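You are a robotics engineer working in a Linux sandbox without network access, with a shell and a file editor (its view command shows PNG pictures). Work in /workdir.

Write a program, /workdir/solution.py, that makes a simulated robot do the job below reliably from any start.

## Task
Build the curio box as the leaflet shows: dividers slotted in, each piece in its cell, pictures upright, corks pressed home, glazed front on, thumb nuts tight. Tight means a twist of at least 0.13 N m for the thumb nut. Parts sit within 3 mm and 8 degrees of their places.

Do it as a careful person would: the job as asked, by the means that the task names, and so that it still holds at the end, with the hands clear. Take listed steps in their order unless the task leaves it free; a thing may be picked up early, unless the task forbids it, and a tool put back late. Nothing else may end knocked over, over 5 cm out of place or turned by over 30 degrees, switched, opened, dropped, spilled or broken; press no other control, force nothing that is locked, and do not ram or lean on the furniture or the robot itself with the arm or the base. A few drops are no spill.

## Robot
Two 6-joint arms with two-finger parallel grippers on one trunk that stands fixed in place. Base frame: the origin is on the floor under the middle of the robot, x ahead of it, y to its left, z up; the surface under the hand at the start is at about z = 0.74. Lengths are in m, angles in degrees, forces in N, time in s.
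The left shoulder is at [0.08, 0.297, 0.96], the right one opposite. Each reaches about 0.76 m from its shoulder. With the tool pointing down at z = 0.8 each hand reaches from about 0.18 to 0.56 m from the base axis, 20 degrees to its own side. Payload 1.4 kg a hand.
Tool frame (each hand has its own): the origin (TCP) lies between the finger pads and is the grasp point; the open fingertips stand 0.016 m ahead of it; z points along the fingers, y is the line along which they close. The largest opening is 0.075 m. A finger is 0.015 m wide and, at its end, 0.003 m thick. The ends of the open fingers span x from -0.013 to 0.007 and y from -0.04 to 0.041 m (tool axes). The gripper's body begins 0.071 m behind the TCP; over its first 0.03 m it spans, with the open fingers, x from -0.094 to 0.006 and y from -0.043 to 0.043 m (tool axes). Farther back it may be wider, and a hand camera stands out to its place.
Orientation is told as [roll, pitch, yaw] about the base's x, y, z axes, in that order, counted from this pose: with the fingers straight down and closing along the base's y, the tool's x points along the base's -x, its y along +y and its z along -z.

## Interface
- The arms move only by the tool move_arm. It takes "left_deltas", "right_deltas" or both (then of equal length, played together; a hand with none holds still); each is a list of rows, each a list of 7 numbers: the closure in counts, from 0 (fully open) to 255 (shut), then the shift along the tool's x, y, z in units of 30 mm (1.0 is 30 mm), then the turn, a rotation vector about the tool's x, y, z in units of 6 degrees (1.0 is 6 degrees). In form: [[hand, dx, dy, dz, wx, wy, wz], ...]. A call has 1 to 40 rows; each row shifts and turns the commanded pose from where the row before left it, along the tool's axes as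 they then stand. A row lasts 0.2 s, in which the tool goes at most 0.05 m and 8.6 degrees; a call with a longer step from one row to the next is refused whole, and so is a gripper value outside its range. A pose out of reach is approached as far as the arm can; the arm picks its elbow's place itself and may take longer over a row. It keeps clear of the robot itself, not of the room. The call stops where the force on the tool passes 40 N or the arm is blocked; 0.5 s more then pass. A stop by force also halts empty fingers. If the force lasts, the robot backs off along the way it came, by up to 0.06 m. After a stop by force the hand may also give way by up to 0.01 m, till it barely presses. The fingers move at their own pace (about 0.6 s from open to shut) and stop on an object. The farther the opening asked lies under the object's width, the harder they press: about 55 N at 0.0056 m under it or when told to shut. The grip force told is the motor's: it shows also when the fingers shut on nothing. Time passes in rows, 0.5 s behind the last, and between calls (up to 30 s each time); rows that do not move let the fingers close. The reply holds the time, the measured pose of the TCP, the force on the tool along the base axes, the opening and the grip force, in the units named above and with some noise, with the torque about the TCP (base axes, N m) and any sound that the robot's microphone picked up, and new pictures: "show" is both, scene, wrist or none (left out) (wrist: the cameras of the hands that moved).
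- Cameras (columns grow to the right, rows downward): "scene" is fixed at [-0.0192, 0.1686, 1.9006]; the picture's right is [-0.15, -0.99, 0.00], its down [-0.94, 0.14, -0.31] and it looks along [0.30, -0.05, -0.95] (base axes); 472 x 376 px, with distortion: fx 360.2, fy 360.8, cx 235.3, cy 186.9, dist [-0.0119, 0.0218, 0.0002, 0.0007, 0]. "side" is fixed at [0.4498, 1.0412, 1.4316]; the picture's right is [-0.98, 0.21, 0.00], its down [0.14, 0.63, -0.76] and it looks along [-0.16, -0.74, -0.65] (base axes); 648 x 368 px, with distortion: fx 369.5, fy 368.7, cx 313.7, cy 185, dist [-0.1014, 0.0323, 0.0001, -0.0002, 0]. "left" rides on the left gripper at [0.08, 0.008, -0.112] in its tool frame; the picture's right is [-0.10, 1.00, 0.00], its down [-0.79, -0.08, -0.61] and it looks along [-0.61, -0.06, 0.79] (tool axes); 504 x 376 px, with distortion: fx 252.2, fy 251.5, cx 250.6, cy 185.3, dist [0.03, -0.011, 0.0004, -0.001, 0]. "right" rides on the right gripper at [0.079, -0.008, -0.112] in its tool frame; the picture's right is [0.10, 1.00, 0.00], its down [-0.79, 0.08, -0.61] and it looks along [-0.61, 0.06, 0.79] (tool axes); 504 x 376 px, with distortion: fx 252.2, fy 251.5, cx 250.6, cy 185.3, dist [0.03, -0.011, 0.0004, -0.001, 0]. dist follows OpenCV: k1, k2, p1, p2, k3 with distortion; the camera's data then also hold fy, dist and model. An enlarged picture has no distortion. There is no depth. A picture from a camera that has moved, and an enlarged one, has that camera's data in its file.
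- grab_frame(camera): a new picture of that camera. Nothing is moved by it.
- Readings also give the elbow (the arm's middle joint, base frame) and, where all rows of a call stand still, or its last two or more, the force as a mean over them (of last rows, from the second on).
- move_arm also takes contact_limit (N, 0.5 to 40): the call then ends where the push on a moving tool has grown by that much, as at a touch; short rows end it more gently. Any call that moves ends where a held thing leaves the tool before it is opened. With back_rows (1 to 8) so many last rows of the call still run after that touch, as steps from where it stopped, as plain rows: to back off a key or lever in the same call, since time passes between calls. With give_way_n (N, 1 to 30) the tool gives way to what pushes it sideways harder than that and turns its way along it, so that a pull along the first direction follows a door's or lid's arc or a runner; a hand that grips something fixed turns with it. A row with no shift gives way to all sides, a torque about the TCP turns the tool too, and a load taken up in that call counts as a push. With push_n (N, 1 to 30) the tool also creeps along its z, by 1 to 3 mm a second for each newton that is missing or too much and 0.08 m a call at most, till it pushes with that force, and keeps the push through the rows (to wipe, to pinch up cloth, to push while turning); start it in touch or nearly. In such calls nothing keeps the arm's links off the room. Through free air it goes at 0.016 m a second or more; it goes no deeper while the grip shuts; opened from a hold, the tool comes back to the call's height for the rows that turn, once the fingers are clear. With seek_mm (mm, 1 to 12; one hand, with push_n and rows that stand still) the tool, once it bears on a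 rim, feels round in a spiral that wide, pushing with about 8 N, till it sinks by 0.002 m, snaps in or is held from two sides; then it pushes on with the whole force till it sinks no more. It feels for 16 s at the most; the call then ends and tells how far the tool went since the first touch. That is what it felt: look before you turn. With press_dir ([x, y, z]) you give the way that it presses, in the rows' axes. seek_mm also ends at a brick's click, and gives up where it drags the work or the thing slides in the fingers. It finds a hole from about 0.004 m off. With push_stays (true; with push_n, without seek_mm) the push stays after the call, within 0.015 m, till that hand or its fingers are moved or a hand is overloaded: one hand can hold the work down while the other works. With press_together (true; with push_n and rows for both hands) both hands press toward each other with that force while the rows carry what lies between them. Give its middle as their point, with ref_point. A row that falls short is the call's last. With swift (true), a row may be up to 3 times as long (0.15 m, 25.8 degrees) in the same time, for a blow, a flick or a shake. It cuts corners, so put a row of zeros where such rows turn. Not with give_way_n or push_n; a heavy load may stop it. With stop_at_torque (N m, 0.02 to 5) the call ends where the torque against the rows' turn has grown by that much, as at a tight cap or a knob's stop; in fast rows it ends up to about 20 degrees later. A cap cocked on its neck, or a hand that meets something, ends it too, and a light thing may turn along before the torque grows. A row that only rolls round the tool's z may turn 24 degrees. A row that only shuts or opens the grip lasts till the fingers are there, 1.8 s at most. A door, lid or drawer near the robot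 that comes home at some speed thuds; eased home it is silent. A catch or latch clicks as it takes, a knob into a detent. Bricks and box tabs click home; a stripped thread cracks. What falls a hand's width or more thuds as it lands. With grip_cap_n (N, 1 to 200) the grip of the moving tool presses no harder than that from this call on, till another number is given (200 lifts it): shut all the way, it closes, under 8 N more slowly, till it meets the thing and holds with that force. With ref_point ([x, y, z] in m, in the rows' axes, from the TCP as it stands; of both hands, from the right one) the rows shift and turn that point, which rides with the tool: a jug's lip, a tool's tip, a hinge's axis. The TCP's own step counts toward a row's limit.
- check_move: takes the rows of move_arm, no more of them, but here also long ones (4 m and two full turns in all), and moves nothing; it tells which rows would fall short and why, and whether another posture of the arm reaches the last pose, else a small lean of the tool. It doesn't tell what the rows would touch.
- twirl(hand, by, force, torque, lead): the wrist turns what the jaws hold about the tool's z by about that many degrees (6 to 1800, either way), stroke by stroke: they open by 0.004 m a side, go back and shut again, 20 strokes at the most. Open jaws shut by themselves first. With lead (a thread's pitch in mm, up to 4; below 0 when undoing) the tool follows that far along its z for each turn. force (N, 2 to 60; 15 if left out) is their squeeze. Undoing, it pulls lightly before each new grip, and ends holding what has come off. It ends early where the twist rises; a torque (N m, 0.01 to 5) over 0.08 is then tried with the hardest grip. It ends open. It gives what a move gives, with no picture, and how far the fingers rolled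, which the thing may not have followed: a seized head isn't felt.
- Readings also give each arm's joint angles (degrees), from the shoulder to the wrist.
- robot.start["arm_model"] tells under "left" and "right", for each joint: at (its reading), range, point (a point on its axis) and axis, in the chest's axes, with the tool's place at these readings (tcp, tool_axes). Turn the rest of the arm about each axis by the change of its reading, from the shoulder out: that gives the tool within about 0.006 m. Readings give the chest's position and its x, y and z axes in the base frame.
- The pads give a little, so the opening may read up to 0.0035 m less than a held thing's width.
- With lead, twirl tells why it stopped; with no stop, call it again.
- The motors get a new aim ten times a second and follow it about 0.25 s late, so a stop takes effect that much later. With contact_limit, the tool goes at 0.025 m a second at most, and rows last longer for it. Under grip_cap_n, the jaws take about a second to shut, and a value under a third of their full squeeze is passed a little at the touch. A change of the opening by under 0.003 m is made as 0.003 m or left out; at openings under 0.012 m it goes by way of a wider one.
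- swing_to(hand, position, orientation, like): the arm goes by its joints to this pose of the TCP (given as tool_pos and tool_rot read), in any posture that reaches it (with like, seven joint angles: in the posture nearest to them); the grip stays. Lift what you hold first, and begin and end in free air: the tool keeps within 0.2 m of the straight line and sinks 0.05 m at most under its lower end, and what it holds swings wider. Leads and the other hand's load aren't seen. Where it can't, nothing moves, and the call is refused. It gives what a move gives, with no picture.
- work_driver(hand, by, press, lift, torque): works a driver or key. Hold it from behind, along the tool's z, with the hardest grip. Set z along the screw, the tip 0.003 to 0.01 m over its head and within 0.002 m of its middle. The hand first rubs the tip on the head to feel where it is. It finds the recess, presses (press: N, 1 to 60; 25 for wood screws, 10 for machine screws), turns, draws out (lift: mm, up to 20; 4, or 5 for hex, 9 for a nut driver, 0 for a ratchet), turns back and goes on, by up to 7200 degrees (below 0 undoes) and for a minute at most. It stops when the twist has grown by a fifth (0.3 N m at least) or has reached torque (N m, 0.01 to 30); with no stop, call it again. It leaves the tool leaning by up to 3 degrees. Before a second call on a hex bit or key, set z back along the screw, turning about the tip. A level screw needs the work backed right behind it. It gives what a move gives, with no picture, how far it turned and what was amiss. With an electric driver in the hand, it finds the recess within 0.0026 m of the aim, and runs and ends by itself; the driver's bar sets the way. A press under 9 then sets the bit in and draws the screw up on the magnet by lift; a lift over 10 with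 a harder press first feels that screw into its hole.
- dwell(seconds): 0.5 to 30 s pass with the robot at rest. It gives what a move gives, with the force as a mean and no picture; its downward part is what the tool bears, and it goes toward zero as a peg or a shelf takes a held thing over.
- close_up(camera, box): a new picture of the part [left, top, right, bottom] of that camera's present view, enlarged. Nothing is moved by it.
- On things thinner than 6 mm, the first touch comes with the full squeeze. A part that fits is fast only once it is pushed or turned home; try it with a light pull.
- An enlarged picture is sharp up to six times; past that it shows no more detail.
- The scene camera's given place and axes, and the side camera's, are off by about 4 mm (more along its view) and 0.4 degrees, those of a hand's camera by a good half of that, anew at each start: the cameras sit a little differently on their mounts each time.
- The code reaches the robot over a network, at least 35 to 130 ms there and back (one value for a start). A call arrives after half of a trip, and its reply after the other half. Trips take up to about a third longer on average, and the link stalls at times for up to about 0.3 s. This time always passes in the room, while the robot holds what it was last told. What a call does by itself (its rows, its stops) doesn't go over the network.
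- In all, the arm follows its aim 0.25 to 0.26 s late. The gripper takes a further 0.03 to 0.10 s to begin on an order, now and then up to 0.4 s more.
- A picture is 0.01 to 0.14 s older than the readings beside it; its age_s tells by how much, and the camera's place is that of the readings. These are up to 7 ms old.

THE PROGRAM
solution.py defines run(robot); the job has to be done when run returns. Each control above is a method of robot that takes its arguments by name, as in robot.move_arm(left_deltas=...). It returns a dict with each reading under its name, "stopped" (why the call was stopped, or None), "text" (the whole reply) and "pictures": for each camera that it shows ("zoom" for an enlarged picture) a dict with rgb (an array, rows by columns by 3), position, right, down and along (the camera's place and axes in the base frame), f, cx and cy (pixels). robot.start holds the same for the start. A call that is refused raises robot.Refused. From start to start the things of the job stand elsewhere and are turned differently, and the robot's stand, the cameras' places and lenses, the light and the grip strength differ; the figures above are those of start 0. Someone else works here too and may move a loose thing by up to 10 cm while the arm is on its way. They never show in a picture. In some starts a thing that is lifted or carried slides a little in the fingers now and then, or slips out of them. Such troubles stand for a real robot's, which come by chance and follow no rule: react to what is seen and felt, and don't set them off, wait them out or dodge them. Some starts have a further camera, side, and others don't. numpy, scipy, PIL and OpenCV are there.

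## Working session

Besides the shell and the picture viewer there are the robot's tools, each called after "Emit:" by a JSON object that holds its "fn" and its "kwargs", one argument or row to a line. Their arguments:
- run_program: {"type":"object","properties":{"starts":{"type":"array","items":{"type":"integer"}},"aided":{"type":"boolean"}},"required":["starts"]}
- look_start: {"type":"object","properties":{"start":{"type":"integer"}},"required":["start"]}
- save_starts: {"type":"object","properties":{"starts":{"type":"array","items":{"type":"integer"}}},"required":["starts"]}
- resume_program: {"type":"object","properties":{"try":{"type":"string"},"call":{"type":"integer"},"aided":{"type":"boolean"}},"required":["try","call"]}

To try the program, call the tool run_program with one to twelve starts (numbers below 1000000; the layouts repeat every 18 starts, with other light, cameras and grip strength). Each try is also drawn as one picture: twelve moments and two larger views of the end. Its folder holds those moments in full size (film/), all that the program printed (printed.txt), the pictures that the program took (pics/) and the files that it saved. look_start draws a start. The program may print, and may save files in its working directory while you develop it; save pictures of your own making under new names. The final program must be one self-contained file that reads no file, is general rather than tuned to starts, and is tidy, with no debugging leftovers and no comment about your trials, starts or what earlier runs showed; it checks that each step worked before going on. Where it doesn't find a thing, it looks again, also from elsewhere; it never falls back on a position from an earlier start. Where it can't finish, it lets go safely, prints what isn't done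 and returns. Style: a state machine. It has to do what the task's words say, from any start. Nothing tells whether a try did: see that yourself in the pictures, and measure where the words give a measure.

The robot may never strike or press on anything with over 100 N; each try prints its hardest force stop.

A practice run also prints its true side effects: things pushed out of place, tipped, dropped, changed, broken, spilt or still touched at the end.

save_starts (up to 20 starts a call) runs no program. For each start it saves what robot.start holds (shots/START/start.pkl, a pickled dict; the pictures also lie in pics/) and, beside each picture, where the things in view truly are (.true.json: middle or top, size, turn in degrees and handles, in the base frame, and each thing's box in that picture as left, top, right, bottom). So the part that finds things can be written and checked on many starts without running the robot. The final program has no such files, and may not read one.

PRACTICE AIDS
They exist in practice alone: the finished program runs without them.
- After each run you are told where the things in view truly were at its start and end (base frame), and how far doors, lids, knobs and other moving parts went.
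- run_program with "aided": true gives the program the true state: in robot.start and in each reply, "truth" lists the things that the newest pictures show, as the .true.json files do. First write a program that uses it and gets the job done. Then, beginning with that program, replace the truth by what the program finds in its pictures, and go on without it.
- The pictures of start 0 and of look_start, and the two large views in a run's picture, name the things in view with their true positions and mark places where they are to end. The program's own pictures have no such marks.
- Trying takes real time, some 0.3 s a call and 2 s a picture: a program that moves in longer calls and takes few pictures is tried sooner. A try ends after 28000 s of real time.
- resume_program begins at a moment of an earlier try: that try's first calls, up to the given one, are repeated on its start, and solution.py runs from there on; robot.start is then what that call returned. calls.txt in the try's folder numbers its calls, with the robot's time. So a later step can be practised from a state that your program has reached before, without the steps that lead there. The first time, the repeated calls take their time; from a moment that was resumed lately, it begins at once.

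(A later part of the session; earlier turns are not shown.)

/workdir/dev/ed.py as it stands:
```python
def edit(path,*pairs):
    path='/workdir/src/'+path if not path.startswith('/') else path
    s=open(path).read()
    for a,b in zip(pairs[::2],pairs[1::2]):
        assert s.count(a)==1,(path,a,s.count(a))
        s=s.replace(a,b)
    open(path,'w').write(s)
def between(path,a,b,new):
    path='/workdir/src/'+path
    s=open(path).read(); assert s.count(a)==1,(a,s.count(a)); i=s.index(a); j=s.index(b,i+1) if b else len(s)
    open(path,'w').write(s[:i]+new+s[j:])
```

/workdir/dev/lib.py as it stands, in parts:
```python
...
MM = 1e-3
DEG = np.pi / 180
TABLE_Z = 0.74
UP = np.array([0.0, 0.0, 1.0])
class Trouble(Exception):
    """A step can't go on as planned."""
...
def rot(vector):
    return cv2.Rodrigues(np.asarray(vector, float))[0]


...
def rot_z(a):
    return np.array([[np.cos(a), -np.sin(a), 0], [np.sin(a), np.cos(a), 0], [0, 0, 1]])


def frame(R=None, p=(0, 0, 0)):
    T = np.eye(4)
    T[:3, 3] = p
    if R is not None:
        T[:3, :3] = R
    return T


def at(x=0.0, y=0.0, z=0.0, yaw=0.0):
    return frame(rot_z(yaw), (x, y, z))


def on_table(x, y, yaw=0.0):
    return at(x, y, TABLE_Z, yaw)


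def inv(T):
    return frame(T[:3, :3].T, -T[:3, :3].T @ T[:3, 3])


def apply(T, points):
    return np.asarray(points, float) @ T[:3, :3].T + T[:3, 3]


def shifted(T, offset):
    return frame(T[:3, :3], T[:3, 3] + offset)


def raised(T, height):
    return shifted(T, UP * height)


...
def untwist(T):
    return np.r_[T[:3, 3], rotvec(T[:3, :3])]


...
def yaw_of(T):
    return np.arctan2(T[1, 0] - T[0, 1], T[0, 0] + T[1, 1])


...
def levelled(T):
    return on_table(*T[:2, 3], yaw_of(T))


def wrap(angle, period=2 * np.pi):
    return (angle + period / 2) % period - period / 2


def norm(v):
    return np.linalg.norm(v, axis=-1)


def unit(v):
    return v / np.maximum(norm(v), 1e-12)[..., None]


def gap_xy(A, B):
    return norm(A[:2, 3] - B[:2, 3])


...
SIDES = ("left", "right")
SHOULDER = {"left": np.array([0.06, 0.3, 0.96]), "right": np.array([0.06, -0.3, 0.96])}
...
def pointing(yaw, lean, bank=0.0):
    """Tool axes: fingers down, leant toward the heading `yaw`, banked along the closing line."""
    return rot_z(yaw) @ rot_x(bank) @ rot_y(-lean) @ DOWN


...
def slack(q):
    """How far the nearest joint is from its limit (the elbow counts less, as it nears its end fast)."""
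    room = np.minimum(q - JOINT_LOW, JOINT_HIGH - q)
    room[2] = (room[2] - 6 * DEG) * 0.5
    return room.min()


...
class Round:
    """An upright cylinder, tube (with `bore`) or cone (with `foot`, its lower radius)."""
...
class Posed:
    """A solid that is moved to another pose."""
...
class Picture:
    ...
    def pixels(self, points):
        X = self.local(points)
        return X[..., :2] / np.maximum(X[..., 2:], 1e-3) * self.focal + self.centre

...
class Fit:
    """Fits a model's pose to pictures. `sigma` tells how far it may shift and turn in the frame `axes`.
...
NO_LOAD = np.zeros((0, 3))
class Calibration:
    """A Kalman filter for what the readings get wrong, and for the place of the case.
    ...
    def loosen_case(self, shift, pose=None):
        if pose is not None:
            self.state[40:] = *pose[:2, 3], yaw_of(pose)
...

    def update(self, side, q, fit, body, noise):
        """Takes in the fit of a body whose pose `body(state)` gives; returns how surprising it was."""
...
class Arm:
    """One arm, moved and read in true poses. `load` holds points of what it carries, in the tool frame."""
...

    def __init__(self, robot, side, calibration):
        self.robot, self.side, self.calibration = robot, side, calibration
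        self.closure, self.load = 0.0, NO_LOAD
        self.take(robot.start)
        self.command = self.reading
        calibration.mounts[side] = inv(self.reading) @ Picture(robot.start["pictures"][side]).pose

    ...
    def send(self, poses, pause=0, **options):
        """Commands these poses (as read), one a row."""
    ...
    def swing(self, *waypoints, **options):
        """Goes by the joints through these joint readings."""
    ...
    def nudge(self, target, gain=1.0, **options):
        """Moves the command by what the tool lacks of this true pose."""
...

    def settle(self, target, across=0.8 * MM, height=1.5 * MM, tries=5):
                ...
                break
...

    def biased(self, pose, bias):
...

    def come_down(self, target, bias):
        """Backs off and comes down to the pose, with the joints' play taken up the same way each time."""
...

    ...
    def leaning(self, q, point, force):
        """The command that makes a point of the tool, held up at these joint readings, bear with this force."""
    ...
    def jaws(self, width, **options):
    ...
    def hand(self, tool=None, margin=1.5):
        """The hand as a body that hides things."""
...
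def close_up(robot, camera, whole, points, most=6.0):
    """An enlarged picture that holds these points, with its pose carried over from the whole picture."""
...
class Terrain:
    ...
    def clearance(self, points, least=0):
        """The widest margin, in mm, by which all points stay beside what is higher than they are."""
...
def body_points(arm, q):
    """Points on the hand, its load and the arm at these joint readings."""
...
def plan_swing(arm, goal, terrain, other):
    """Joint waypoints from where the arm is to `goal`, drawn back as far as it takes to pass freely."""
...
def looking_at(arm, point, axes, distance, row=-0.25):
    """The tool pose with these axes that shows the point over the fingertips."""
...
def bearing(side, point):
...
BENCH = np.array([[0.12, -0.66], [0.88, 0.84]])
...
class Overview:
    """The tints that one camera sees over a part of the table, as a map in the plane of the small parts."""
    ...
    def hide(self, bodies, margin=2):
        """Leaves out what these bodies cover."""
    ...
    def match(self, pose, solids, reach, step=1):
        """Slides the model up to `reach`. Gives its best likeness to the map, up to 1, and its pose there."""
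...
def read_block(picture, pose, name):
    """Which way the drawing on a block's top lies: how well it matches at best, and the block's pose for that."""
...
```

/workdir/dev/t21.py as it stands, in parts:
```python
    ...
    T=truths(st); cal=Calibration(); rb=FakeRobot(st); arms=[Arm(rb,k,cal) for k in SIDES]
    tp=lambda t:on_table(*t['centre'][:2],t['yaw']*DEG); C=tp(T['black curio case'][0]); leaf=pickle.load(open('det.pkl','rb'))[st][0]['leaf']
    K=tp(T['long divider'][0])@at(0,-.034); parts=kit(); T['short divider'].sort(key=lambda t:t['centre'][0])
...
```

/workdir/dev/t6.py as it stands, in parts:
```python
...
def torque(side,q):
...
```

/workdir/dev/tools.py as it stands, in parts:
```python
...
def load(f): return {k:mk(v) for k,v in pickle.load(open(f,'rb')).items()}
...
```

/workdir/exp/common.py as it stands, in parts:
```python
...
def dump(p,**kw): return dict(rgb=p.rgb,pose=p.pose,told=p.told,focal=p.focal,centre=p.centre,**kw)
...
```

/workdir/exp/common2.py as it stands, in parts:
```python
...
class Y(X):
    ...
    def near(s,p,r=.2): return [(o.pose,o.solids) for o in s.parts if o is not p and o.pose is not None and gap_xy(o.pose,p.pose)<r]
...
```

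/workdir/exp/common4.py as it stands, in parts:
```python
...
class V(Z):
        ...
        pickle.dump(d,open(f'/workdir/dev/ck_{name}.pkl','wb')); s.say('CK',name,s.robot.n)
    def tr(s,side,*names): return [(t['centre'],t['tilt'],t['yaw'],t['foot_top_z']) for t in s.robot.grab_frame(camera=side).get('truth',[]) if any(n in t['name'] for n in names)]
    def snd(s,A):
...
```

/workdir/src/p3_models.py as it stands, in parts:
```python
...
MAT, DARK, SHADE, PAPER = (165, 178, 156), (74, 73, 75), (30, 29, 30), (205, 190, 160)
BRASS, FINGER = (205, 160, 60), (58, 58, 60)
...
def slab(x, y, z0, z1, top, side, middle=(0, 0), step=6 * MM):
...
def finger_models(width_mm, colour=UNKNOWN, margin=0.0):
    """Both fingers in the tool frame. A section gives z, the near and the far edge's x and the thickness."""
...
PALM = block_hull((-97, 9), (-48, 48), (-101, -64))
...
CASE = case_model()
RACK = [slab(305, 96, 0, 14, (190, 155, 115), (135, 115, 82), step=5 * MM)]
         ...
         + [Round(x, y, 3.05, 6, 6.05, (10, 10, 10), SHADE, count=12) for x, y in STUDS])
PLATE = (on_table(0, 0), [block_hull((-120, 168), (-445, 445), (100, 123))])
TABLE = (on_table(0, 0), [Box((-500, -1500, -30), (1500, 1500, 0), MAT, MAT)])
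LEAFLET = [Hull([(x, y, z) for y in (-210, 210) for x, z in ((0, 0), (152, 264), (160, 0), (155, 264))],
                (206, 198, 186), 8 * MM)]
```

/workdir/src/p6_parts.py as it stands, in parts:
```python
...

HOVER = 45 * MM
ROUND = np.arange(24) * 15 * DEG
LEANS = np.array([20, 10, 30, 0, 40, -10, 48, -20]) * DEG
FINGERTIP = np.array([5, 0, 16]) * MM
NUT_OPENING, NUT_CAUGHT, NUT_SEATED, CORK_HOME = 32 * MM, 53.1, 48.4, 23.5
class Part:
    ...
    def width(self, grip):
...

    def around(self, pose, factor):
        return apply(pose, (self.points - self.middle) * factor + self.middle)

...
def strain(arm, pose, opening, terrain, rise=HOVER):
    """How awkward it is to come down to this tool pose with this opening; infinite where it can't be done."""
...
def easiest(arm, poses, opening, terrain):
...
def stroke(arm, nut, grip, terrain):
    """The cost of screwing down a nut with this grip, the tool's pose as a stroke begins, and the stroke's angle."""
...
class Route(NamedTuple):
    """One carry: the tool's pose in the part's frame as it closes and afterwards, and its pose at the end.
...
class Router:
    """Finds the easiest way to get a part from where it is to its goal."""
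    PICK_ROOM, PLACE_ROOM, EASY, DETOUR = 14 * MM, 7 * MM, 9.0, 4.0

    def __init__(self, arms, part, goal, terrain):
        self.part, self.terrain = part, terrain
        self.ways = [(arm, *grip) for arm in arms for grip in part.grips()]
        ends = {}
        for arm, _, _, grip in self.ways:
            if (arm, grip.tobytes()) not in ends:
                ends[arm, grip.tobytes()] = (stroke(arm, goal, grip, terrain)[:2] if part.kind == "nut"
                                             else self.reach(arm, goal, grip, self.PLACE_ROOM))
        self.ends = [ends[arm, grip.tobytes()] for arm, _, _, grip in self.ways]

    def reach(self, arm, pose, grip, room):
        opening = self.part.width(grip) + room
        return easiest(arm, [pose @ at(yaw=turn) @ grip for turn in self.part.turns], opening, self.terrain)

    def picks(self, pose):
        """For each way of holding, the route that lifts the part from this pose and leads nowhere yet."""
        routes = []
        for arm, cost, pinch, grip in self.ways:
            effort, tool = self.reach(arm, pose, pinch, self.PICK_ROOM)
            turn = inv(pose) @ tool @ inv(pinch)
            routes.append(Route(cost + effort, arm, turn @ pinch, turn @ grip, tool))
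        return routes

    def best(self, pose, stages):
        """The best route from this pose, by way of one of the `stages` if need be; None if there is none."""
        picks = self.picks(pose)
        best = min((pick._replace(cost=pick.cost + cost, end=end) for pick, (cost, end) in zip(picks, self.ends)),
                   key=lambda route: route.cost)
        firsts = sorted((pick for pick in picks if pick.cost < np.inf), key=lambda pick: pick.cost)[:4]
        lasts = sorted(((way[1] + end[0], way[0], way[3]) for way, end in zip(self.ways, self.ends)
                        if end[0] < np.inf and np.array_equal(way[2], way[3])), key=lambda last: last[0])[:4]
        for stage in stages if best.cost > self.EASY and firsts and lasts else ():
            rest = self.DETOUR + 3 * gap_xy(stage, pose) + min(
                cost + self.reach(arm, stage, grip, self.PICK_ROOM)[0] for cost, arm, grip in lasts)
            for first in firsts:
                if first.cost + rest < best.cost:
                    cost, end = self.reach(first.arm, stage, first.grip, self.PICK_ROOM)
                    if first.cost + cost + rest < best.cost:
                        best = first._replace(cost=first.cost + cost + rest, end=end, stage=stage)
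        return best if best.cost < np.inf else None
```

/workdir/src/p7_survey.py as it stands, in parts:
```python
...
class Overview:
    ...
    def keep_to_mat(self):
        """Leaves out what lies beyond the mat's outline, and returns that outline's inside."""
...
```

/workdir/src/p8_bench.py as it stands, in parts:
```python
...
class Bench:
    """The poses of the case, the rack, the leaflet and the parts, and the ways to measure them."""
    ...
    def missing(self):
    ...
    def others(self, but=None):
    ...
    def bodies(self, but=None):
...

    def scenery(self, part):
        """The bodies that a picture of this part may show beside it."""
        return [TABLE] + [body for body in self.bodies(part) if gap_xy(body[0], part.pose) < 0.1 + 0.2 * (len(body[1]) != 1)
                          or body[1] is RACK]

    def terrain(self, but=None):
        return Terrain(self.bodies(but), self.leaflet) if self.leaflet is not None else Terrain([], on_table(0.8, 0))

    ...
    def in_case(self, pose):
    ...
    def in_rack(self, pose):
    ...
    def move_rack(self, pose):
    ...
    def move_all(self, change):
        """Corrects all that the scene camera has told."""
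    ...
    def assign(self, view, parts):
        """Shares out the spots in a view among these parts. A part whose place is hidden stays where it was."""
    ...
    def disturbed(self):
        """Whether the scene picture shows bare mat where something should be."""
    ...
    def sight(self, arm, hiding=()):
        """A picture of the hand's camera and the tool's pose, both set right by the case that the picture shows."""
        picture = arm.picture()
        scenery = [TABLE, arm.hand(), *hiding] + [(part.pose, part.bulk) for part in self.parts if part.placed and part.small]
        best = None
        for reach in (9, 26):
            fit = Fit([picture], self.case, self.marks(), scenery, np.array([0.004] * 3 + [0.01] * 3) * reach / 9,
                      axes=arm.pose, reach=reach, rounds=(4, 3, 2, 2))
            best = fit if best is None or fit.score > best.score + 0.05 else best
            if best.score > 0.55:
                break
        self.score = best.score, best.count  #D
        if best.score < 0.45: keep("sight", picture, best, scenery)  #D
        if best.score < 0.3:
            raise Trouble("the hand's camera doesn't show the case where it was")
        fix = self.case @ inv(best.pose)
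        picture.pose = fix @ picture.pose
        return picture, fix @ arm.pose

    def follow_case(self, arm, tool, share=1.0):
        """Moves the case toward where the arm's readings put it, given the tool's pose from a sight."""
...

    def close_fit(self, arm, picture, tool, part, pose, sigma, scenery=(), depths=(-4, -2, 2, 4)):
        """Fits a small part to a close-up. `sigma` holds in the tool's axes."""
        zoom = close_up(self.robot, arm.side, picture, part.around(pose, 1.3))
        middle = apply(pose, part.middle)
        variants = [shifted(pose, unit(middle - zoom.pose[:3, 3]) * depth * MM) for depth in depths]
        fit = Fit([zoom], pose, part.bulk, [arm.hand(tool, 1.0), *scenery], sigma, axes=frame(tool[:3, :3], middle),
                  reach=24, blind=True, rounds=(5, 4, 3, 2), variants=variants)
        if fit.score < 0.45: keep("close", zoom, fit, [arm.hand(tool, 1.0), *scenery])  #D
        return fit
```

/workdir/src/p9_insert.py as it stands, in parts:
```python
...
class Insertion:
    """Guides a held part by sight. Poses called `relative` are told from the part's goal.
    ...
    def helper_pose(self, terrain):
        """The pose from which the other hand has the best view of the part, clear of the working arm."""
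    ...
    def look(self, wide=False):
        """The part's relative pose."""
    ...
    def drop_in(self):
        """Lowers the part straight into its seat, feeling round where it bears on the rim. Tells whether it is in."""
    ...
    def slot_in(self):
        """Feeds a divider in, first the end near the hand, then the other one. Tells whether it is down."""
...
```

View /workdir/start0/pics/000_scene.png

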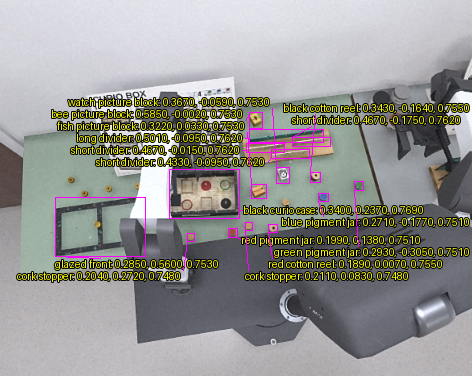

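```bash
cd /workdir; python3 - <<'EOF'
import sys; sys.path.insert(0,'dev')
from ed import *
edit('p3_models.py','PLATE = (on_table','FRONT_PANE = [slab(285, 157, 0, 6, DARK, DARK), Round(0, 0, 10, 6, 27, BRASS, BRASS)]\nPLATE = (on_table')
between('p8_bench.py','    def scenery(self, part):','    def terrain(self','')
edit('p6_parts.py','''    def around(self, pose, factor):''','''    def opening(self, grip):
        """How wide the jaws come down on it."""
        return self.width(grip) + 14 * MM * (1 + abs(grip[2, 1]))

    def around(self, pose, factor):''',
'''    PICK_ROOM, PLACE_ROOM, EASY, DETOUR = 14 * MM, 7 * MM, 9.0, 4.0''','''    EASY, DETOUR = 9.0, 4.0''',
'''self.reach(arm, goal, grip, self.PLACE_ROOM))''','''self.reach(arm, goal, grip, part.width(grip) + RELEASE))''',
'''    def reach(self, arm, pose, grip, room):
        opening = self.part.width(grip) + room
        return easiest(arm, [pose @ at(yaw=turn) @ grip for turn in self.part.turns], opening, self.terrain)''',
'''    def reach(self, arm, pose, grip, opening=None):
        poses = [pose @ at(yaw=turn) @ grip for turn in self.part.turns]
        return easiest(arm, poses, opening or self.part.opening(grip), self.terrain)''',
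'self.reach(arm, pose, pinch, self.PICK_ROOM)','self.reach(arm, pose, pinch)',
'self.reach(arm, stage, grip, self.PICK_ROOM)','self.reach(arm, stage, grip)',
'self.reach(first.arm, stage, first.grip, self.PICK_ROOM)','self.reach(first.arm, stage, first.grip)',
'HOVER = 45 * MM\n','HOVER, RELEASE = 45 * MM, 7 * MM\n')
between('p8_bench.py','    def close_fit(self',None,'''    def close_fit(self, arm, picture, tool, part, pose, sigma, axes=None, scenery=(), depths=(-4, -2, 2, 4)):
        """Fits a small part to a close-up. `sigma` holds in the tool's axes unless others are given."""
        zoom = close_up(self.robot, arm.side, picture, part.around(pose, 1.3))
        middle, scenery = apply(pose, part.middle), [arm.hand(tool, 1.0), *scenery]
        variants = [shifted(pose, unit(middle - zoom.pose[:3, 3]) * depth * MM) for depth in depths]
        fit = Fit([zoom], pose, part.bulk, scenery, sigma, axes=frame(tool[:3, :3] if axes is None else axes, middle),
                  reach=24, blind=True, rounds=(5, 4, 3, 2), variants=variants)
        keep("close", zoom, fit, scenery, fit.score < 0.5)  #D
        return fit

    def locate(self, arm, part):
        """Measures a part under the hand. Returns the part that it turns out to be, or None where there is none."""
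        picture = arm.picture()
        if part.small:
            view = Overview([picture], part.pose[:2, 3] + np.array([[-0.09], [0.09]]), [arm.hand()])
            rivals = [rival for rival in self.parts if rival.kind == part.kind and not rival.placed]
            matches = {rival: view.match(part.pose, rival.solids, 0.016) for rival in [part] + rivals}
            note("  locate", part.name, {r.name: m[0] for r, m in matches.items()}, inv(part.pose) @ matches[part][1])  #D
            if matches[part][0] < 0.6: keep("locate", picture)  #D
            if max(likeness for likeness, _ in matches.values()) < 0.5:
                return None
            if part.kind == "block":
                zoom = close_up(self.robot, arm.side, picture, part.around(matches[part][1], 1.6))
                matches = {rival: read_block(zoom, matches[part][1], rival.name) for rival in rivals}
                note("  read", {r.name: m[0] for r, m in matches.items()}, inv(part.pose) @ matches[part][1])  #D
            found = max(matches, key=lambda rival: matches[rival][0] + 0.03 * (rival is part))
            part.pose = found.pose
            part, part.pose = found, matches[found][1]
        elif part.kind == "divider" and self.in_rack(part.pose):
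            stock = [Posed(inv(self.rack) @ other.pose, solid) for other in self.others()
                     if other.kind == "divider" and self.in_rack(other.pose) for solid in other.solids]
            fit = Fit([picture], self.rack, RACK + stock, [TABLE, arm.hand()], [0.008, 0.008, 0.001, 0.002, 0.002, 0.03], reach=16)
            note("  rack", fit.score, fit.count, inv(self.rack) @ fit.pose)  #D
            keep("rack", picture, fit, [TABLE, arm.hand()], fit.score < 0.6)  #D
            if fit.score < 0.35:
                return None
            self.move_rack(fit.pose)
        yaw = 1e-4 if part.turns is ROUND else 0.03
        scenery = [TABLE, arm.hand()] + self.bodies(part)
        fit = Fit([picture], part.pose, part.solids, scenery,
                  [0.002 if part.kind == "divider" else 0.006, 0.006, 0.001, 0.002, 0.002, yaw], reach=16 if part.kind == "front" else 6)
        note("  hover", fit.score, fit.count, inv(part.pose) @ fit.pose)  #D
        keep("hover", picture, fit, scenery, fit.score < 0.5)  #D
        if fit.score > 0.4:
            part.pose = fit.pose
        elif not part.small:
            return None
        if part.small:
            fit = self.close_fit(arm, picture, arm.pose, part, part.pose, [0.003] * 3 + [0.002, 0.002, yaw], np.eye(3))
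            note("  close", fit.score, fit.count, inv(part.pose) @ fit.pose)  #D
            if fit.score > 0.5:
                part.pose = fit.pose
        return part

    def offset(self, arm, part):
        """How far, at most, the hand's camera shows a part to be from its place; infinite where it doesn't show it."""
        picture, tool = self.sight(arm)
        goal = self.case @ part.goal
        if part.small:
            fit = self.close_fit(arm, picture, tool, part, goal, [0.002] * 3 + [0.02, 0.02, 0.02 if part.kind == "block" else 1e-4],
                                 np.eye(3), self.bodies(part), ())
        else:
            scenery = [TABLE, arm.hand(tool)] + self.bodies(part)
            fit = Fit([picture], goal, part.solids, scenery, [0.001, 0.001, 0.003, 0.01, 0.02, 0.005], reach=5)
            keep("check", picture, fit, scenery, fit.score < 0.5)  #D
        note("  offset", fit.score, fit.count, inv(goal) @ fit.pose, self.score)  #D
        return norm(apply(fit.pose, part.points) - apply(goal, part.points)).max() if fit.score > 0.3 else np.inf

    def stages(self, part):
        """Places to put a part down on its way: free slots for a short divider, free spots on the mat for a small part."""
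        if part.name == "short divider":
            return [self.case @ twin.goal for twin in self.parts if twin.name == part.name and twin is not part
                    and not any(gap_xy(other.pose, self.case @ twin.goal) < 0.01 for other in self.others() if other.name == part.name)]
        terrain, spots = self.terrain(), []
        disc = np.array([[r * np.cos(a), r * np.sin(a), 0.002] for r in (0.008, 0.02, 0.032) for a in ROUND])
        for x, y, _ in sorted(self.spaces, key=lambda space: norm(space[:2] - [0.33, 0])) if part.small else ():
            if len(spots) < 20 and terrain.clearance(apply(on_table(x, y), disc), 7):
                spots.append(on_table(x, y))
        return [spot @ at(yaw=yaw) for spot in spots for yaw in (ROUND[::2] if part.kind == "block" else [0])]
''')
EOF
cat > src/pa_fasten.py <<'EOF'


# ---------------------------------------------------------------------------------------------
# Pressing a cork and screwing a nut

def press_cork(bench, arm, target):
    """Presses with the shut fingertips, which `target` sets on the cork. Tells whether the cork has gone home."""
    bias = np.zeros(6)
    arm.line(raised(target, 0.016))
    for gain in (1.0, 0.7, 0.5):
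        arm.come_down(raised(target, 0.005), bias)
        bias += (arm.angles(raised(target, 0.005)) - arm.angles(bench.sight(arm)[1])) * gain

    def height_under(*forces):
        arm.send([arm.leaning(arm.angles(target) + bias, FINGERTIP, -UP * force) for force in forces], pause=2)
        tool = bench.sight(arm)[1]
        note("  press", forces[-1], apply(inv(target), apply(tool, FINGERTIP)) - FINGERTIP, (apply(tool, FINGERTIP)[2] - TABLE_Z) / MM, arm.force, bench.score, true_of("cork", tool))  #D
        return (apply(tool, FINGERTIP)[2] - TABLE_Z) / MM

    before = height_under(0, 3, 6, 8)
    arm.send([arm.leaning(arm.angles(target) + bias, FINGERTIP, -UP * force) for force in (12, 16, 20, 23, 26, 28)], pause=3)
    note("  pressed", arm.force)  #D
    after = height_under(22, 16, 10, 6)
    arm.line(raised(target, 0.01), raised(target, HOVER))
    return after < min(before - 0.9, CORK_HOME + 17.5) or after < CORK_HOME + 16.6


class Screwing:
    """Screws a nut down in strokes. Each goes clockwise through `angle` from the tool's pose `start`."""
    PITCH, NEAR, STEP, TIGHT = 0.8, 1.4, 6 * DEG, 0.2

    def __init__(self, bench, arm, nut, start, angle):
        self.bench, self.arm, self.nut, self.angle = bench, arm, nut, angle
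        self.start = inv(bench.case @ nut.goal) @ start
        self.height, self.bias, self.free = NUT_CAUGHT, np.zeros(6), []

    def nut_at(self, lift=0.0):
        return raised(self.bench.case @ self.nut.goal, (self.height + lift - NUT_CAUGHT) * MM)

    def tool_at(self, angle, lift=0.0):
        return self.nut_at(lift) @ at(yaw=-angle) @ self.start

    def arc(self, first, last, lift, bias):
        angles = np.linspace(first, last, int(abs(last - first) / (8 * DEG)) + 2)[1:]
        return [self.arm.biased(self.tool_at(angle, lift), bias) for angle in angles]

    def back(self):
        """Opens the jaws and turns back."""
        self.arm.jaws(NUT_OPENING)
        self.arm.send(self.arc(self.angle, 0, 2, self.bias) + self.arc(0, 0, 0, self.bias))

    def measure(self):
        """Measures the nut's height and how far the open jaws are off it. Tells whether the nut is seen on its stud."""
        bench, arm = self.bench, self.arm
        picture, tool = bench.sight(arm)
        fit = bench.close_fit(arm, picture, tool, self.nut, self.nut_at(), [0.0005, 0.0005, 0.003] + [0.002] * 3, np.eye(3), depths=())
        note("  nut", self.height, (fit.pose[2, 3] - TABLE_Z) / MM, fit.score, inv(self.nut_at()) @ fit.pose, "tool", inv(self.tool_at(0)) @ tool, bench.score)  #D
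        seen = fit.score > 0.45 and gap_xy(fit.pose, self.nut_at()) < 2.5 * MM
        if seen:
            self.height = np.clip((self.height + (fit.pose[2, 3] - TABLE_Z) / MM) / 2, NUT_SEATED - 0.5, NUT_CAUGHT + 0.5)
        self.bias += (arm.angles(self.tool_at(0)) - arm.angles(tool)) * 0.5
        bench.follow_case(arm, tool, 0.3)
        return seen

    def turn(self):
        """One stroke with the hardest grip, in small steps once the nut is nearly down. Tells whether it is tight."""
        arm, twists = self.arm, []
        arm.jaws(0, grip_cap_n=200)
        if not 14 * MM < arm.width < 22 * MM:
            raise Trouble("the jaws have missed the nut")
        steps = int(self.angle / self.STEP) if self.height < NUT_SEATED + self.NEAR else 2
        for first, last in itertools.pairwise(np.linspace(0, self.angle, steps + 1)):
            arm.send(self.arc(first, last, -2, 0))
            twists.append(arm.torque[2])
            if steps > 2 and len(twists) > 1 and np.mean(twists[-2:]) > np.median(self.free or [0.06]) + self.TIGHT:
                note("  tight", np.array(twists) * 100, self.free)  #D
                return True
        note("  twists", np.array(twists) * 100, arm.force, arm.width / MM)  #D
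        self.free += twists * (steps == 2)
        self.height = max(self.height - self.PITCH * self.angle / (2 * np.pi), NUT_SEATED - 0.5)
        return False
EOF
cat > src/pb_job.py <<'EOF'


# ---------------------------------------------------------------------------------------------
# The job

PARKED = {side: frame(pointing(sign * 80 * DEG, 0), (0.1, sign * 0.55, 1.0)) for side, sign in zip(SIDES, (1, -1))}


def calibration_views(arm, case, terrain, count):
    """Poses that show the case to the hand's camera, with the joints set as differently as can be."""
    views = []
    for yaw, lean, bank, distance, x in itertools.product((0, -35, 35, -70, 70), (20, 0, 40), (0, -20, 20),
                                                          (0.22, 0.19, 0.26), (0, -0.06, 0.06)):
        axes = pointing(bearing(arm.side, case[:3, 3]) + yaw * DEG, lean * DEG, bank * DEG)
        pose = looking_at(arm, apply(case, [x, 0, 0.02]), axes, distance)
        q = arm.angles(pose)
        if slack(q) > 4 * DEG and terrain.clearance(body_points(arm, q) - UP * 0.03, 12):
            views.append((pose, q * [3, 2, 1.5, 1, 1, 0.6]))
    chosen = views[:1]
    while len(chosen) < min(count, len(views)):
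        chosen.append(max(views, key=lambda view: min(norm(view[1] - other[1]) for other in chosen)))
    return [pose for pose, _ in chosen]


def learn_from_view(arm, known):
    """Takes the case and the fingers in the hand's picture into the calibration, which has had `known` such views."""
    calibration, picture, best = arm.calibration, arm.picture(), None
    for roll in (0, -3, 3, -6, 6) if known < 3 else (0,):
        start = picture.pose @ at(yaw=roll * DEG) @ inv(picture.pose) @ calibration.case()
        fit = Fit([picture], start, CASE, [TABLE, arm.hand()], [0.02] * 3 + [0.1] * 3, axes=arm.pose,
                  reach=56 if known < 2 else 30, rounds=(8, 6, 4, 3, 2, 2))
        best = fit if best is None or fit.score > best.score else best
        if best.score > 0.75:
            break
    note("  view", known, best.score, best.count, inv(arm.pose) @ best.pose @ inv(calibration.case()) @ arm.pose)  #D
    keep("view", picture, best, [TABLE, arm.hand()], best.score < 0.65)  #D
    if best.score < 0.65:
        return False
    calibration.update(arm.side, arm.q, best, calibration.case, [0.5 * MM] * 3 + [0.1 * DEG] * 3)
    picture.pose, ends, roots = arm.camera, finger_models(75, FINGER), finger_models(75)
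    fit = Fit([picture], arm.pose, ends[:6] + ends[8:14], [TABLE, (arm.pose, roots[6:8] + roots[14:] + [PALM])],
              [0.004] * 3 + [0.002] * 3, reach=0 if known else 12)
    note("  fingers", fit.score, inv(arm.pose) @ fit.pose)  #D
    if fit.score > 0.6:
        calibration.update(arm.side, arm.q, fit, lambda state: calibration.tool(arm.side, arm.q, state),
                           [0.3 * MM] * 3 + [5 * DEG] * 3)
    return True


class Job:
    """The state machine. Each state does one step, checks it, and returns the next state.

    `part` is the part in work, `route` its way, and `held` its pose in the tool's frame while it is in the jaws.
    """
    TRIES = 8

    def __init__(self, robot):
        self.robot, self.bench, self.calibration = robot, Bench(robot), Calibration()
        self.arms = [Arm(robot, side, self.calibration) for side in SIDES]
        self.part, self.route, self.held, self.calibrated = self.bench.parts[0], None, None, False

    def run(self):
        state = self.survey
        state = resumed(self, state)  #D
        while state:
            try:
                entered(self, state)  #D
                state = state()
            except (Trouble, self.robot.Refused) as trouble:
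                print(f"{self.part.name}: {trouble}")
                note("TROUBLE", self.part.name, str(trouble))  #D
                state = self.retry(self.recover) if state != self.finish else None
            except Exception:  #D
                state = crashed(self)  #D
        undone = [part.name for part in self.bench.parts if not part.done]
        print("Not done: " + ", ".join(undone) if undone else "The curio box is built.")

    def retry(self, state):
        """Counts a failed try at the part in work, and leads on to this state while tries are left."""
        self.part.tries += 1
        return state if self.part.tries <= self.TRIES else self.finish

    def other(self, arm):
        return self.arms[arm is self.arms[0]]

    def go(self, arm, pose):
        waypoints = plan_swing(arm, arm.angles(pose), self.bench.terrain(), self.other(arm))
        if waypoints is None:
            raise Trouble(f"the {arm.side} arm has no free way")
        arm.swing(*waypoints)

    def park(self, *arms):
        for arm in sorted(arms, key=lambda arm: -arm.pose[2, 3]):
            if np.abs(arm.q - arm.angles(PARKED[arm.side])).max() > 8 * DEG:
                self.go(arm, PARKED[arm.side])

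    def let_go(self, pose):
        """Opens the jaws on a part that stands at this pose, and draws the hand up."""
        arm = self.route.arm
        arm.jaws(max(arm.width + RELEASE + MM, 16 * MM))
        self.part.pose, self.held, arm.load = pose, None, NO_LOAD
        arm.line(raised(arm.pose, 0.06))

    # The states

    def survey(self):
        self.park(*self.arms)
        self.bench.survey(self.arms)
        if not self.calibrated:
            return self.calibrate
        return self.search if self.bench.missing() else self.choose

    def calibrate(self):
        bench = self.bench
        self.calibration.loosen_case(6 * MM, bench.case)
        for arm in self.arms:
            self.park(self.other(arm))
            known = 0
            for pose in calibration_views(arm, bench.case, bench.terrain(), 12):
                if known < 7:
                    self.go(arm, pose)
                    known += learn_from_view(arm, known)
            if known < 4:
                raise Trouble(f"the {arm.side} camera doesn't show the case")
        note("calibrated", inv(bench.case) @ self.calibration.case(), self.calibration.state[:20] / MM, self.calibration.state[20:40] / MM)  #D
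        bench.move_all(self.calibration.case() @ inv(bench.case))
        self.calibrated = True
        return self.search if bench.missing() else self.choose

    def search(self):
        """Looks with the hands' cameras for the parts that the scene camera doesn't show."""
        bench = self.bench
        for arm, heading in itertools.product(self.arms, np.array([0, 30, -30, 60, -60]) * DEG):
            wanted = [part for part in bench.missing() if part.small]
            if wanted:
                self.park(self.other(arm))
                place = SHOULDER[arm.side] + rot_z(heading) @ [0.3, 0, 0.05]
                self.go(arm, frame(pointing(heading, (45 if abs(heading) < 1 else 20) * DEG), place))
                picture = arm.picture()
                view = Overview([picture], BENCH, [PLATE, arm.hand(), (bench.leaflet, LEAFLET)])
                view.keep_to_mat()
                view.hide(bench.bodies() + [(part.pose, FRONT_PANE) for part in bench.others() if part.kind == "front"], 5)
                keep("search", picture)  #D
                bench.assign(view, wanted)
        if bench.missing():
            bench.empty.clear()
        return self.choose

    def choose(self):
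        """Takes up the next part of the leaflet, and of several like pieces the one that is easiest to get."""
        bench = self.bench
        waiting = [part for part in bench.parts if not part.done]
        if not waiting:
            return self.finish
        part = waiting[0]
        if part.name == "short divider":
            part = max((twin for twin in waiting if twin.name == part.name), key=lambda twin: gap_xy(bench.case @ twin.goal, bench.rack))
        self.part = part
        if part.placed:
            return self.press if part.kind == "cork" else self.screw
        pieces = [twin for twin in waiting if twin.name == part.name and twin.pose is not None]
        if not pieces or bench.disturbed():
            return self.retry(self.survey)
        stages, options = bench.stages(part), []
        for piece in pieces:
            route = Router(self.arms, part, bench.case @ part.goal, bench.terrain(piece)).best(piece.pose, stages)
            note("  route", piece.pose[:2, 3] / MM, route and (route.cost, route.arm.side, route.stage is not None, np.arccos(-route.grip[2, 2]) / DEG, route.grip[0, 3] / MM, np.arcsin(route.pinch[2, 1]) / DEG))  #D
            options += [(route.cost - 20 * bench.in_case(piece.pose), route, piece)] if route else []
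        if not options:
            raise Trouble("it is out of reach")
        _, self.route, piece = min(options, key=lambda option: option[0])
        part.pose, piece.pose = piece.pose, part.pose
        return self.approach

    def approach(self):
        """Brings the hand over the part and measures it."""
        part, arm, expected = self.part, self.route.arm, self.part.pose
        self.park(self.other(arm))
        arm.jaws(part.opening(self.route.pinch))
        self.go(arm, raised(expected @ self.route.pinch, HOVER))
        found = self.bench.locate(arm, part)
        if found is None:
            self.bench.empty.append(expected)
            part.pose = None if part.small else expected
            return self.retry(self.survey)
        if found is not part or abs(wrap(yaw_of(part.pose) - yaw_of(expected))) > 12 * DEG:
            return self.retry(self.choose)
        return self.grip

    def grip(self):
        """Takes the part, lifts it and measures how it sits in the fingers."""
        bench, part, route, arm = self.bench, self.part, self.route, self.route.arm
        target, banked = part.pose @ route.pinch, abs(route.pinch[2, 1]) > 0.1
        arm.settle(raised(target, 0.027), 1.5 * MM, 3 * MM)
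        arm.nudge(target, pause=1)
        arm.settle(target, 1.2 * MM)
        note("  at grip", inv(target) @ arm.pose, arm.force)  #D
        arm.jaws(0, grip_cap_n=10 if banked else 40 if part.small else 200)
        note("  shut", arm.width / MM, inv(target) @ arm.pose, arm.force)  #D
        if not banked and not max(part.width(route.grip) - 4 * MM, MM) < arm.width < part.width(route.grip) + 3 * MM:
            raise Trouble("the jaws haven't shut on it")
        held = inv(part.pose @ route.grip if banked else arm.pose) @ part.pose
        if part.kind != "front":
            held = frame(rot(np.cross(held[:3, :3] @ route.grip[:3, 1], [0, 1, 0]))) @ held
        held[1, 3] -= apply(held, part.middle)[1]
        self.held, part.pose, arm.load = held, None, apply(held, part.outline)
        if part.small:
            self.measure_held([0.002, 0.0005, 0.002, 0.01, 0.004, 0.01], (-4, -2, 2, 4))
        if banked:
            arm.line(raised(target, 0.03), step=10 * MM)
            arm.jaws(0, grip_cap_n=200)
        arm.line(raised(target, HOVER + 0.012), step=15 * MM)
        if part.small:
            self.measure_held([0.001, 0.0005, 0.001, 0.01, 0.004, 0.01], ())
        if arm.width < max(part.width(route.grip) - 4 * MM, MM):
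            raise Trouble("it hasn't come along")
        return self.put_down if route.stage is not None and part.small else self.insert

    def measure_held(self, sigma, depths):
        arm = self.route.arm
        fit = self.bench.close_fit(arm, arm.picture(), arm.pose, self.part, arm.pose @ self.held, sigma, depths=depths)
        note("  held", fit.score, fit.count, inv(arm.pose) @ fit.pose @ inv(self.held), "ideal", inv(arm.pose) @ fit.pose @ self.route.grip)  #D
        if fit.score > 0.45:
            self.held = inv(arm.pose) @ fit.pose

    def put_down(self):
        """Sets the part on the mat, from where it is taken again with another grip or by the other hand."""
        arm = self.route.arm
        target = self.route.end @ inv(self.route.grip) @ inv(self.held)
        self.go(arm, raised(target, HOVER))
        arm.settle(raised(target, 0.012), 2 * MM, 3 * MM)
        arm.settle(raised(target, -0.003), 2 * MM, MM, 4)
        note("  down", inv(target) @ arm.pose, arm.force)  #D
        self.let_go(levelled(arm.pose @ self.held))
        return self.choose

    def insert(self):
        """Brings the part over its place and feeds it in."""
        bench, part, route, arm = self.bench, self.part, self.route, self.route.arm
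        goal, helper = route.end @ inv(route.grip), None if part.small else self.other(arm)
        self.go(arm, raised(goal, max(0.065, part.entry - part.goal[2, 3] + 0.04)) @ inv(self.held))
        tool, before = bench.sight(arm, [(arm.pose @ self.held, part.bulk)])[1], bench.case
        note("  over", inv(tool) @ arm.pose, bench.score)  #D
        if gap_xy(tool, arm.pose) > 5 * MM:
            bench.follow_case(arm, tool)
            self.route = route = route._replace(end=bench.case @ inv(before) @ route.end)
            goal = route.end @ inv(route.grip)
        insertion = Insertion(bench, arm, helper, part, self.held, goal)
        if helper:
            stand = insertion.helper_pose(bench.terrain())
            if stand is None:
                insertion.helper = None
            else:
                helper.jaws(0.075)
                self.go(helper, stand)
        insertion.look(wide=True)
        seated = insertion.slot_in() if part.kind == "divider" else insertion.drop_in()
        self.held = insertion.held
        if not seated:
            raise Trouble("it doesn't go in")
        if part.kind == "nut":
            return self.start_nut
        self.let_go(goal)
        return self.check if route.stage is None else self.choose

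    def check(self):
        """Looks whether the part has stayed in its place."""
        part = self.part
        offset = self.bench.offset(self.route.arm, part)
        note("  true", true_of(part.name, part.pose))  #D
        part.pose, part.placed, part.done = self.bench.case @ part.goal, True, part.kind != "cork"
        return self.choose

    def press(self):
        """Presses a cork home."""
        bench, cork = self.bench, self.part
        top, terrain, options = apply(cork.pose, [0, 0, 0.016]), bench.terrain(), []
        for arm, lean, yaw in itertools.product(self.arms, (15, 25, 35), (0, -25, 25)):
            axes = pointing(bearing(arm.side, top) + yaw * DEG, lean * DEG)
            pose = frame(axes, top - axes @ FINGERTIP)
            options.append((strain(arm, raised(pose, 0.004), 0, terrain) + 0.2 * lean + 0.1 * abs(yaw) + (arm is not self.route.arm), arm, pose))
        cost, arm, pose = min(options, key=lambda option: option[0])
        note("  press with", cost, arm.side, np.arccos(-pose[2, 2]) / DEG, arm.angles(pose) / DEG)  #D
        if cost == np.inf:
            raise Trouble("no hand gets at it")
        self.park(self.other(arm))
        arm.jaws(0, grip_cap_n=200)
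        self.go(arm, raised(pose, HOVER))
        if not press_cork(bench, arm, pose):
            raise Trouble("it hasn't gone home")
        cork.goal = at(*cork.goal[:2, 3], CORK_HOME * MM)
        cork.pose, cork.done = bench.case @ cork.goal, True
        return self.choose

    def start_nut(self):
        """Gives a nut its first turn before the jaws let go of it."""
        bench, nut, arm = self.bench, self.part, self.route.arm
        _, start, angle = stroke(arm, bench.case @ nut.goal, self.route.grip, bench.terrain())
        screwing = Screwing(bench, arm, nut, start, angle)
        screwing.turn()
        screwing.back()
        self.held, arm.load, nut.pose, nut.placed = None, NO_LOAD, bench.case @ nut.goal, True
        return self.tighten(screwing)

    def screw(self):
        """Comes back to a nut that is on its stud."""
        bench, nut, arm = self.bench, self.part, self.route.arm
        _, start, angle = stroke(arm, bench.case @ nut.goal, self.route.grip, bench.terrain(nut))
        self.park(self.other(arm))
        arm.jaws(NUT_OPENING)
        self.go(arm, raised(start, HOVER))
        arm.line(raised(start, 0.012))
        arm.settle(start)
        return self.tighten(Screwing(bench, arm, nut, start, angle))

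    def tighten(self, screwing):
        nut, arm, unseen = self.part, screwing.arm, 0
        for _ in range(int(3600 * DEG / screwing.angle)):
            unseen = 0 if screwing.measure() else unseen + 1
            if unseen > 3:
                raise Trouble("it isn't seen on its stud")
            if screwing.turn():
                arm.jaws(NUT_OPENING)
                arm.line(raised(arm.pose, 0.05))
                nut.goal = at(*nut.goal[:2, 3], NUT_SEATED * MM)
                nut.pose, nut.done = self.bench.case @ nut.goal, True
                return self.choose
            screwing.back()
        raise Trouble("it doesn't get tight")

    def recover(self):
        """Draws the hands up. A part that is still held goes on its way; else the bench is surveyed anew."""
        for arm in self.arms:
            holding = self.held is not None and arm is self.route.arm
            if holding and arm.width < max(self.part.width(self.route.grip) - 6 * MM, MM):
                self.held, arm.load, holding = None, NO_LOAD, False
            if arm.pose[2, 3] < TABLE_Z + 0.11:
                if not holding:
                    arm.jaws(min(arm.width + 0.012, 0.075))
                arm.line(raised(arm.pose, 0.05))
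        if self.held is None:
            return self.survey
        self.park(self.other(self.route.arm))
        return self.put_down if self.route.stage is not None and self.part.small else self.insert

    def finish(self):
        """Lets go of what is still held, and takes the hands clear."""
        self.park(*self.arms)


def run(robot):
    robot = Logged(robot)  #D
    Job(robot).run()
EOF
cat > dev/hooks.py <<'EOF'


# ---- development hooks (never in the final program)
import os, re, pickle, time, traceback, json, resource
np.set_printoptions(precision=1, suppress=True, linewidth=400)
DEV = dict(log=None, n=0, t=0.0, kept=0, truth={}, job=None, state='')
def _fmt(a):
    if isinstance(a, np.ndarray) and a.shape == (4, 4):
        v = untwist(a); return '[' + ' '.join(f'{x:.1f}' for x in v[:3] / MM) + ' | ' + ' '.join(f'{x:.1f}' for x in v[3:] / DEG) + ']'
    if isinstance(a, np.ndarray):
        if a.size == 3 and 0 < np.abs(a).max() < 0.03: a = a / MM
        return '[' + ' '.join(f'{x:.1f}' for x in a.ravel()) + ']'
    if isinstance(a, (float, np.floating)): return f'{a:.2f}'
    if isinstance(a, (tuple, list)): return '(' + ' '.join(map(_fmt, a)) + ')'
    if isinstance(a, dict): return '{' + ', '.join(f'{k}: {_fmt(v)}' for k, v in a.items()) + '}'
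    return str(a)
def note(*a):
    if DEV['log'] is None: DEV['log'] = open('log.txt', 'w', 1)
    print(' '.join(map(_fmt, a)), file=DEV['log'])
def keep(tag, picture, fit=None, scenery=None, when=True):
    if not (when or CONFIG.get('all')) or DEV['kept'] > CONFIG.get('max', 250): return
    os.makedirs('k', exist_ok=True); DEV['kept'] += 1; name = f"k/{DEV['n']:04d}_{tag}"
    im = np.ascontiguousarray(picture.rgb).copy()
    if fit is not None:
        for view in fit.views:
            if view.picture is picture:
                for u, w in zip(picture.pixels(apply(fit.pose, view.points)), getattr(view, 'weight', np.zeros(len(view.points)))):
                    cv2.circle(im, (int(round(u[0] * 8)), int(round(u[1] * 8))), 7, (255, 0, 0) if w > .3 else (0, 0, 255), -1, cv2.LINE_AA, 3)
    cv2.imwrite(name + '.jpg', im[..., ::-1], [cv2.IMWRITE_JPEG_QUALITY, 88])
    job = DEV['job']; d = dict(rgb=cv2.imencode('.png', picture.rgb)[1], pose=picture.pose, told=picture.told, focal=picture.focal, centre=picture.centre,
             job=snapshot(job), fit=fit and dict(pose=fit.pose, start=fit.start, axes=fit.axes, score=fit.score), scenery=[b[0] for b in scenery or ()], truth=DEV['truth'])
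    pickle.dump(d, open(name + '.pkl', 'wb'))
    if when: note('    kept', name)
def true_of(name, near):
    kind = name.split()[-1]; first = name.split()[0]; out = []
    for key, things in DEV['truth'].items():
        if kind in key and (first in key or kind == 'front'): out += things
    case = DEV['truth'].get('black curio case')
    if not out or not case or near is None: return None
    t = min(out, key=lambda t: norm(np.array(t['centre'][:2]) - near[:2, 3])); job = DEV['job']
    yaw = case[0]['yaw'] * DEG; yaw += np.pi * round(wrap(yaw_of(job.bench.case) - yaw) / np.pi)
    C = on_table(*case[0]['centre'][:2], yaw)
    return apply(inv(C), t['centre']) / MM, 'tilt', t.get('tilt'), 'yaw', wrap(t['yaw'] * DEG - yaw) / DEG, t.get('foot_top_z'), 'case', inv(job.bench.case) @ C
class Logged:
    def __init__(s, r): s.r = r; s.start = r.start; s.Refused = r.Refused; s.see(r.start)
    def see(s, reply):
        DEV['t'] = reply.get('time', DEV['t']); T = {}
        for t in reply.get('truth') or []: T.setdefault(t['name'], []).append(t)
        DEV['truth'] = {**DEV['truth'], **T}
        for line in (reply.get('text') or '').split('\n'):
            if 'sound' in line.lower() or 'heard' in line.lower(): note('    SOUND', DEV['n'], line[:150])
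    def __getattr__(s, k):
        f = getattr(s.r, k)
        def g(**kw):
            DEV['n'] += 1; reply = f(**kw); s.see(reply); return reply
        return g
def snapshot(job):
    b = job.bench; r = job.route
    return dict(n=DEV['n'], cal=dict(job.calibration.__dict__), bench={k: v for k, v in b.__dict__.items() if k not in ('robot', 'parts')},
                parts=[{k: v for k, v in p.__dict__.items() if k in PART_KEYS} for p in b.parts],
                arms=[{k: v for k, v in a.__dict__.items() if k not in ('robot', 'calibration', 'reply')} for a in job.arms],
                job={k: v for k, v in job.__dict__.items() if isinstance(v, (bool, int, float, np.ndarray, type(None))) and k != 'route'},
                part=b.parts.index(job.part), route=r and {**r._asdict(), 'arm': job.arms.index(r.arm)}, state=DEV['state'])
PART_KEYS = ('pose', 'placed', 'done', 'tries', 'goal')
def restore(job, d):
    job.calibration.__dict__.update(d['cal']); job.bench.__dict__.update(d['bench']); job.__dict__.update(d['job'])
    for p, v in zip(job.bench.parts, d['parts']): p.__dict__.update(v)
    for a, v in zip(job.arms, d['arms']): a.__dict__.update(v)
    job.part = job.bench.parts[d['part']]; job.route = d['route'] and Route(**{**d['route'], 'arm': job.arms[d['route']['arm']]})
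try: CONFIG = json.load(open('/workdir/dev/config.json'))
except Exception: CONFIG = {}
def start_number():
    m = re.search(r'start(\d+)', os.getcwd()); return m.group(1) if m else ''
def resumed(job, state):
    DEV['job'] = job
    if job.robot.start['time'] > 0:
        d = pickle.load(open(CONFIG['resume'], 'rb')); restore(job, d); DEV['n'] = d['n']; state = getattr(job, d['state'])
        for p in job.bench.parts: p.tries = 0
    return state
def entered(job, state):
    DEV['state'] = state.__name__; only = CONFIG.get('only', {}).get(start_number()) or CONFIG.get('only', {}).get('all')
    if only and state == job.choose:
        for p in job.bench.parts:
            if not any(w in p.name for w in only): p.done = True
    note(f"== {state.__name__} {job.part.name} call {DEV['n']} t {DEV['t']:.0f} cpu {time.process_time():.0f} mem {resource.getrusage(resource.RUSAGE_SELF).ru_maxrss // 1024}")
    os.makedirs('ck', exist_ok=True); pickle.dump(snapshot(job), open(f"ck/{DEV['n']:04d}_{state.__name__}.pkl", 'wb'))
    if DEV['t'] > CONFIG.get('until', 1e9) and state != job.finish: raise SystemExit
def crashed(job):
    note('CRASH', traceback.format_exc()); print('CRASH', traceback.format_exc()[-300:]); DEV['crashes'] = DEV.get('crashes', 0) + 1
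    return job.recover if DEV['crashes'] < 2 else None
EOF
sed -i 's/keep("sight", picture, best, scenery)/keep("sight", picture, best, scenery)/' src/p8_bench.py
cat > dev/build.sh <<'EOF'
#!/bin/bash
cd /workdir; cat src/p*.py dev/hooks.py > dev/lib.py
cat dev/lib.py "$@" > solution.py
python3 -m py_compile solution.py
EOF
dev/build.sh; python3 -c "import pyflakes" ; python3 -c "import pylint"; ls src; sed -n 1,12p runs/025*/calls.txt; ls runs/025*; tail -3 runs/025*/calls.txt
```

```text
p1_geometry.py
p2_vision.py
p3_models.py
p4_arm.py
p5_space.py
p6_parts.py
p7_survey.py
p8_bench.py
p9_insert.py
pa_fasten.py
pb_job.py
1 3.0 s move_arm
2 6.5 s move_arm
3 10.1 s move_arm
4 10.2 s grab_frame
5 13.4 s move_arm
6 13.5 s grab_frame
7 19.4 s move_arm
8 19.5 s grab_frame
9 21.9 s move_arm
10 22.0 s grab_frame
11 24.4 s move_arm
12 24.5 s grab_frame
calls.txt
film
film.png
log.txt
pics
pics.pkl
printed.txt
solution.py
221 214.6 s move_arm
222 214.8 s grab_frame
223 219.7 s move_armTraceback (most recent call last):
  File "<string>", line 1, in <module>
    import pyflakes
ModuleNotFoundError: No module named 'pyflakes'
Traceback (most recent call last):
  File "<string>", line 1, in <module>
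    import pylint
ModuleNotFoundError: No module named 'pylint'
```

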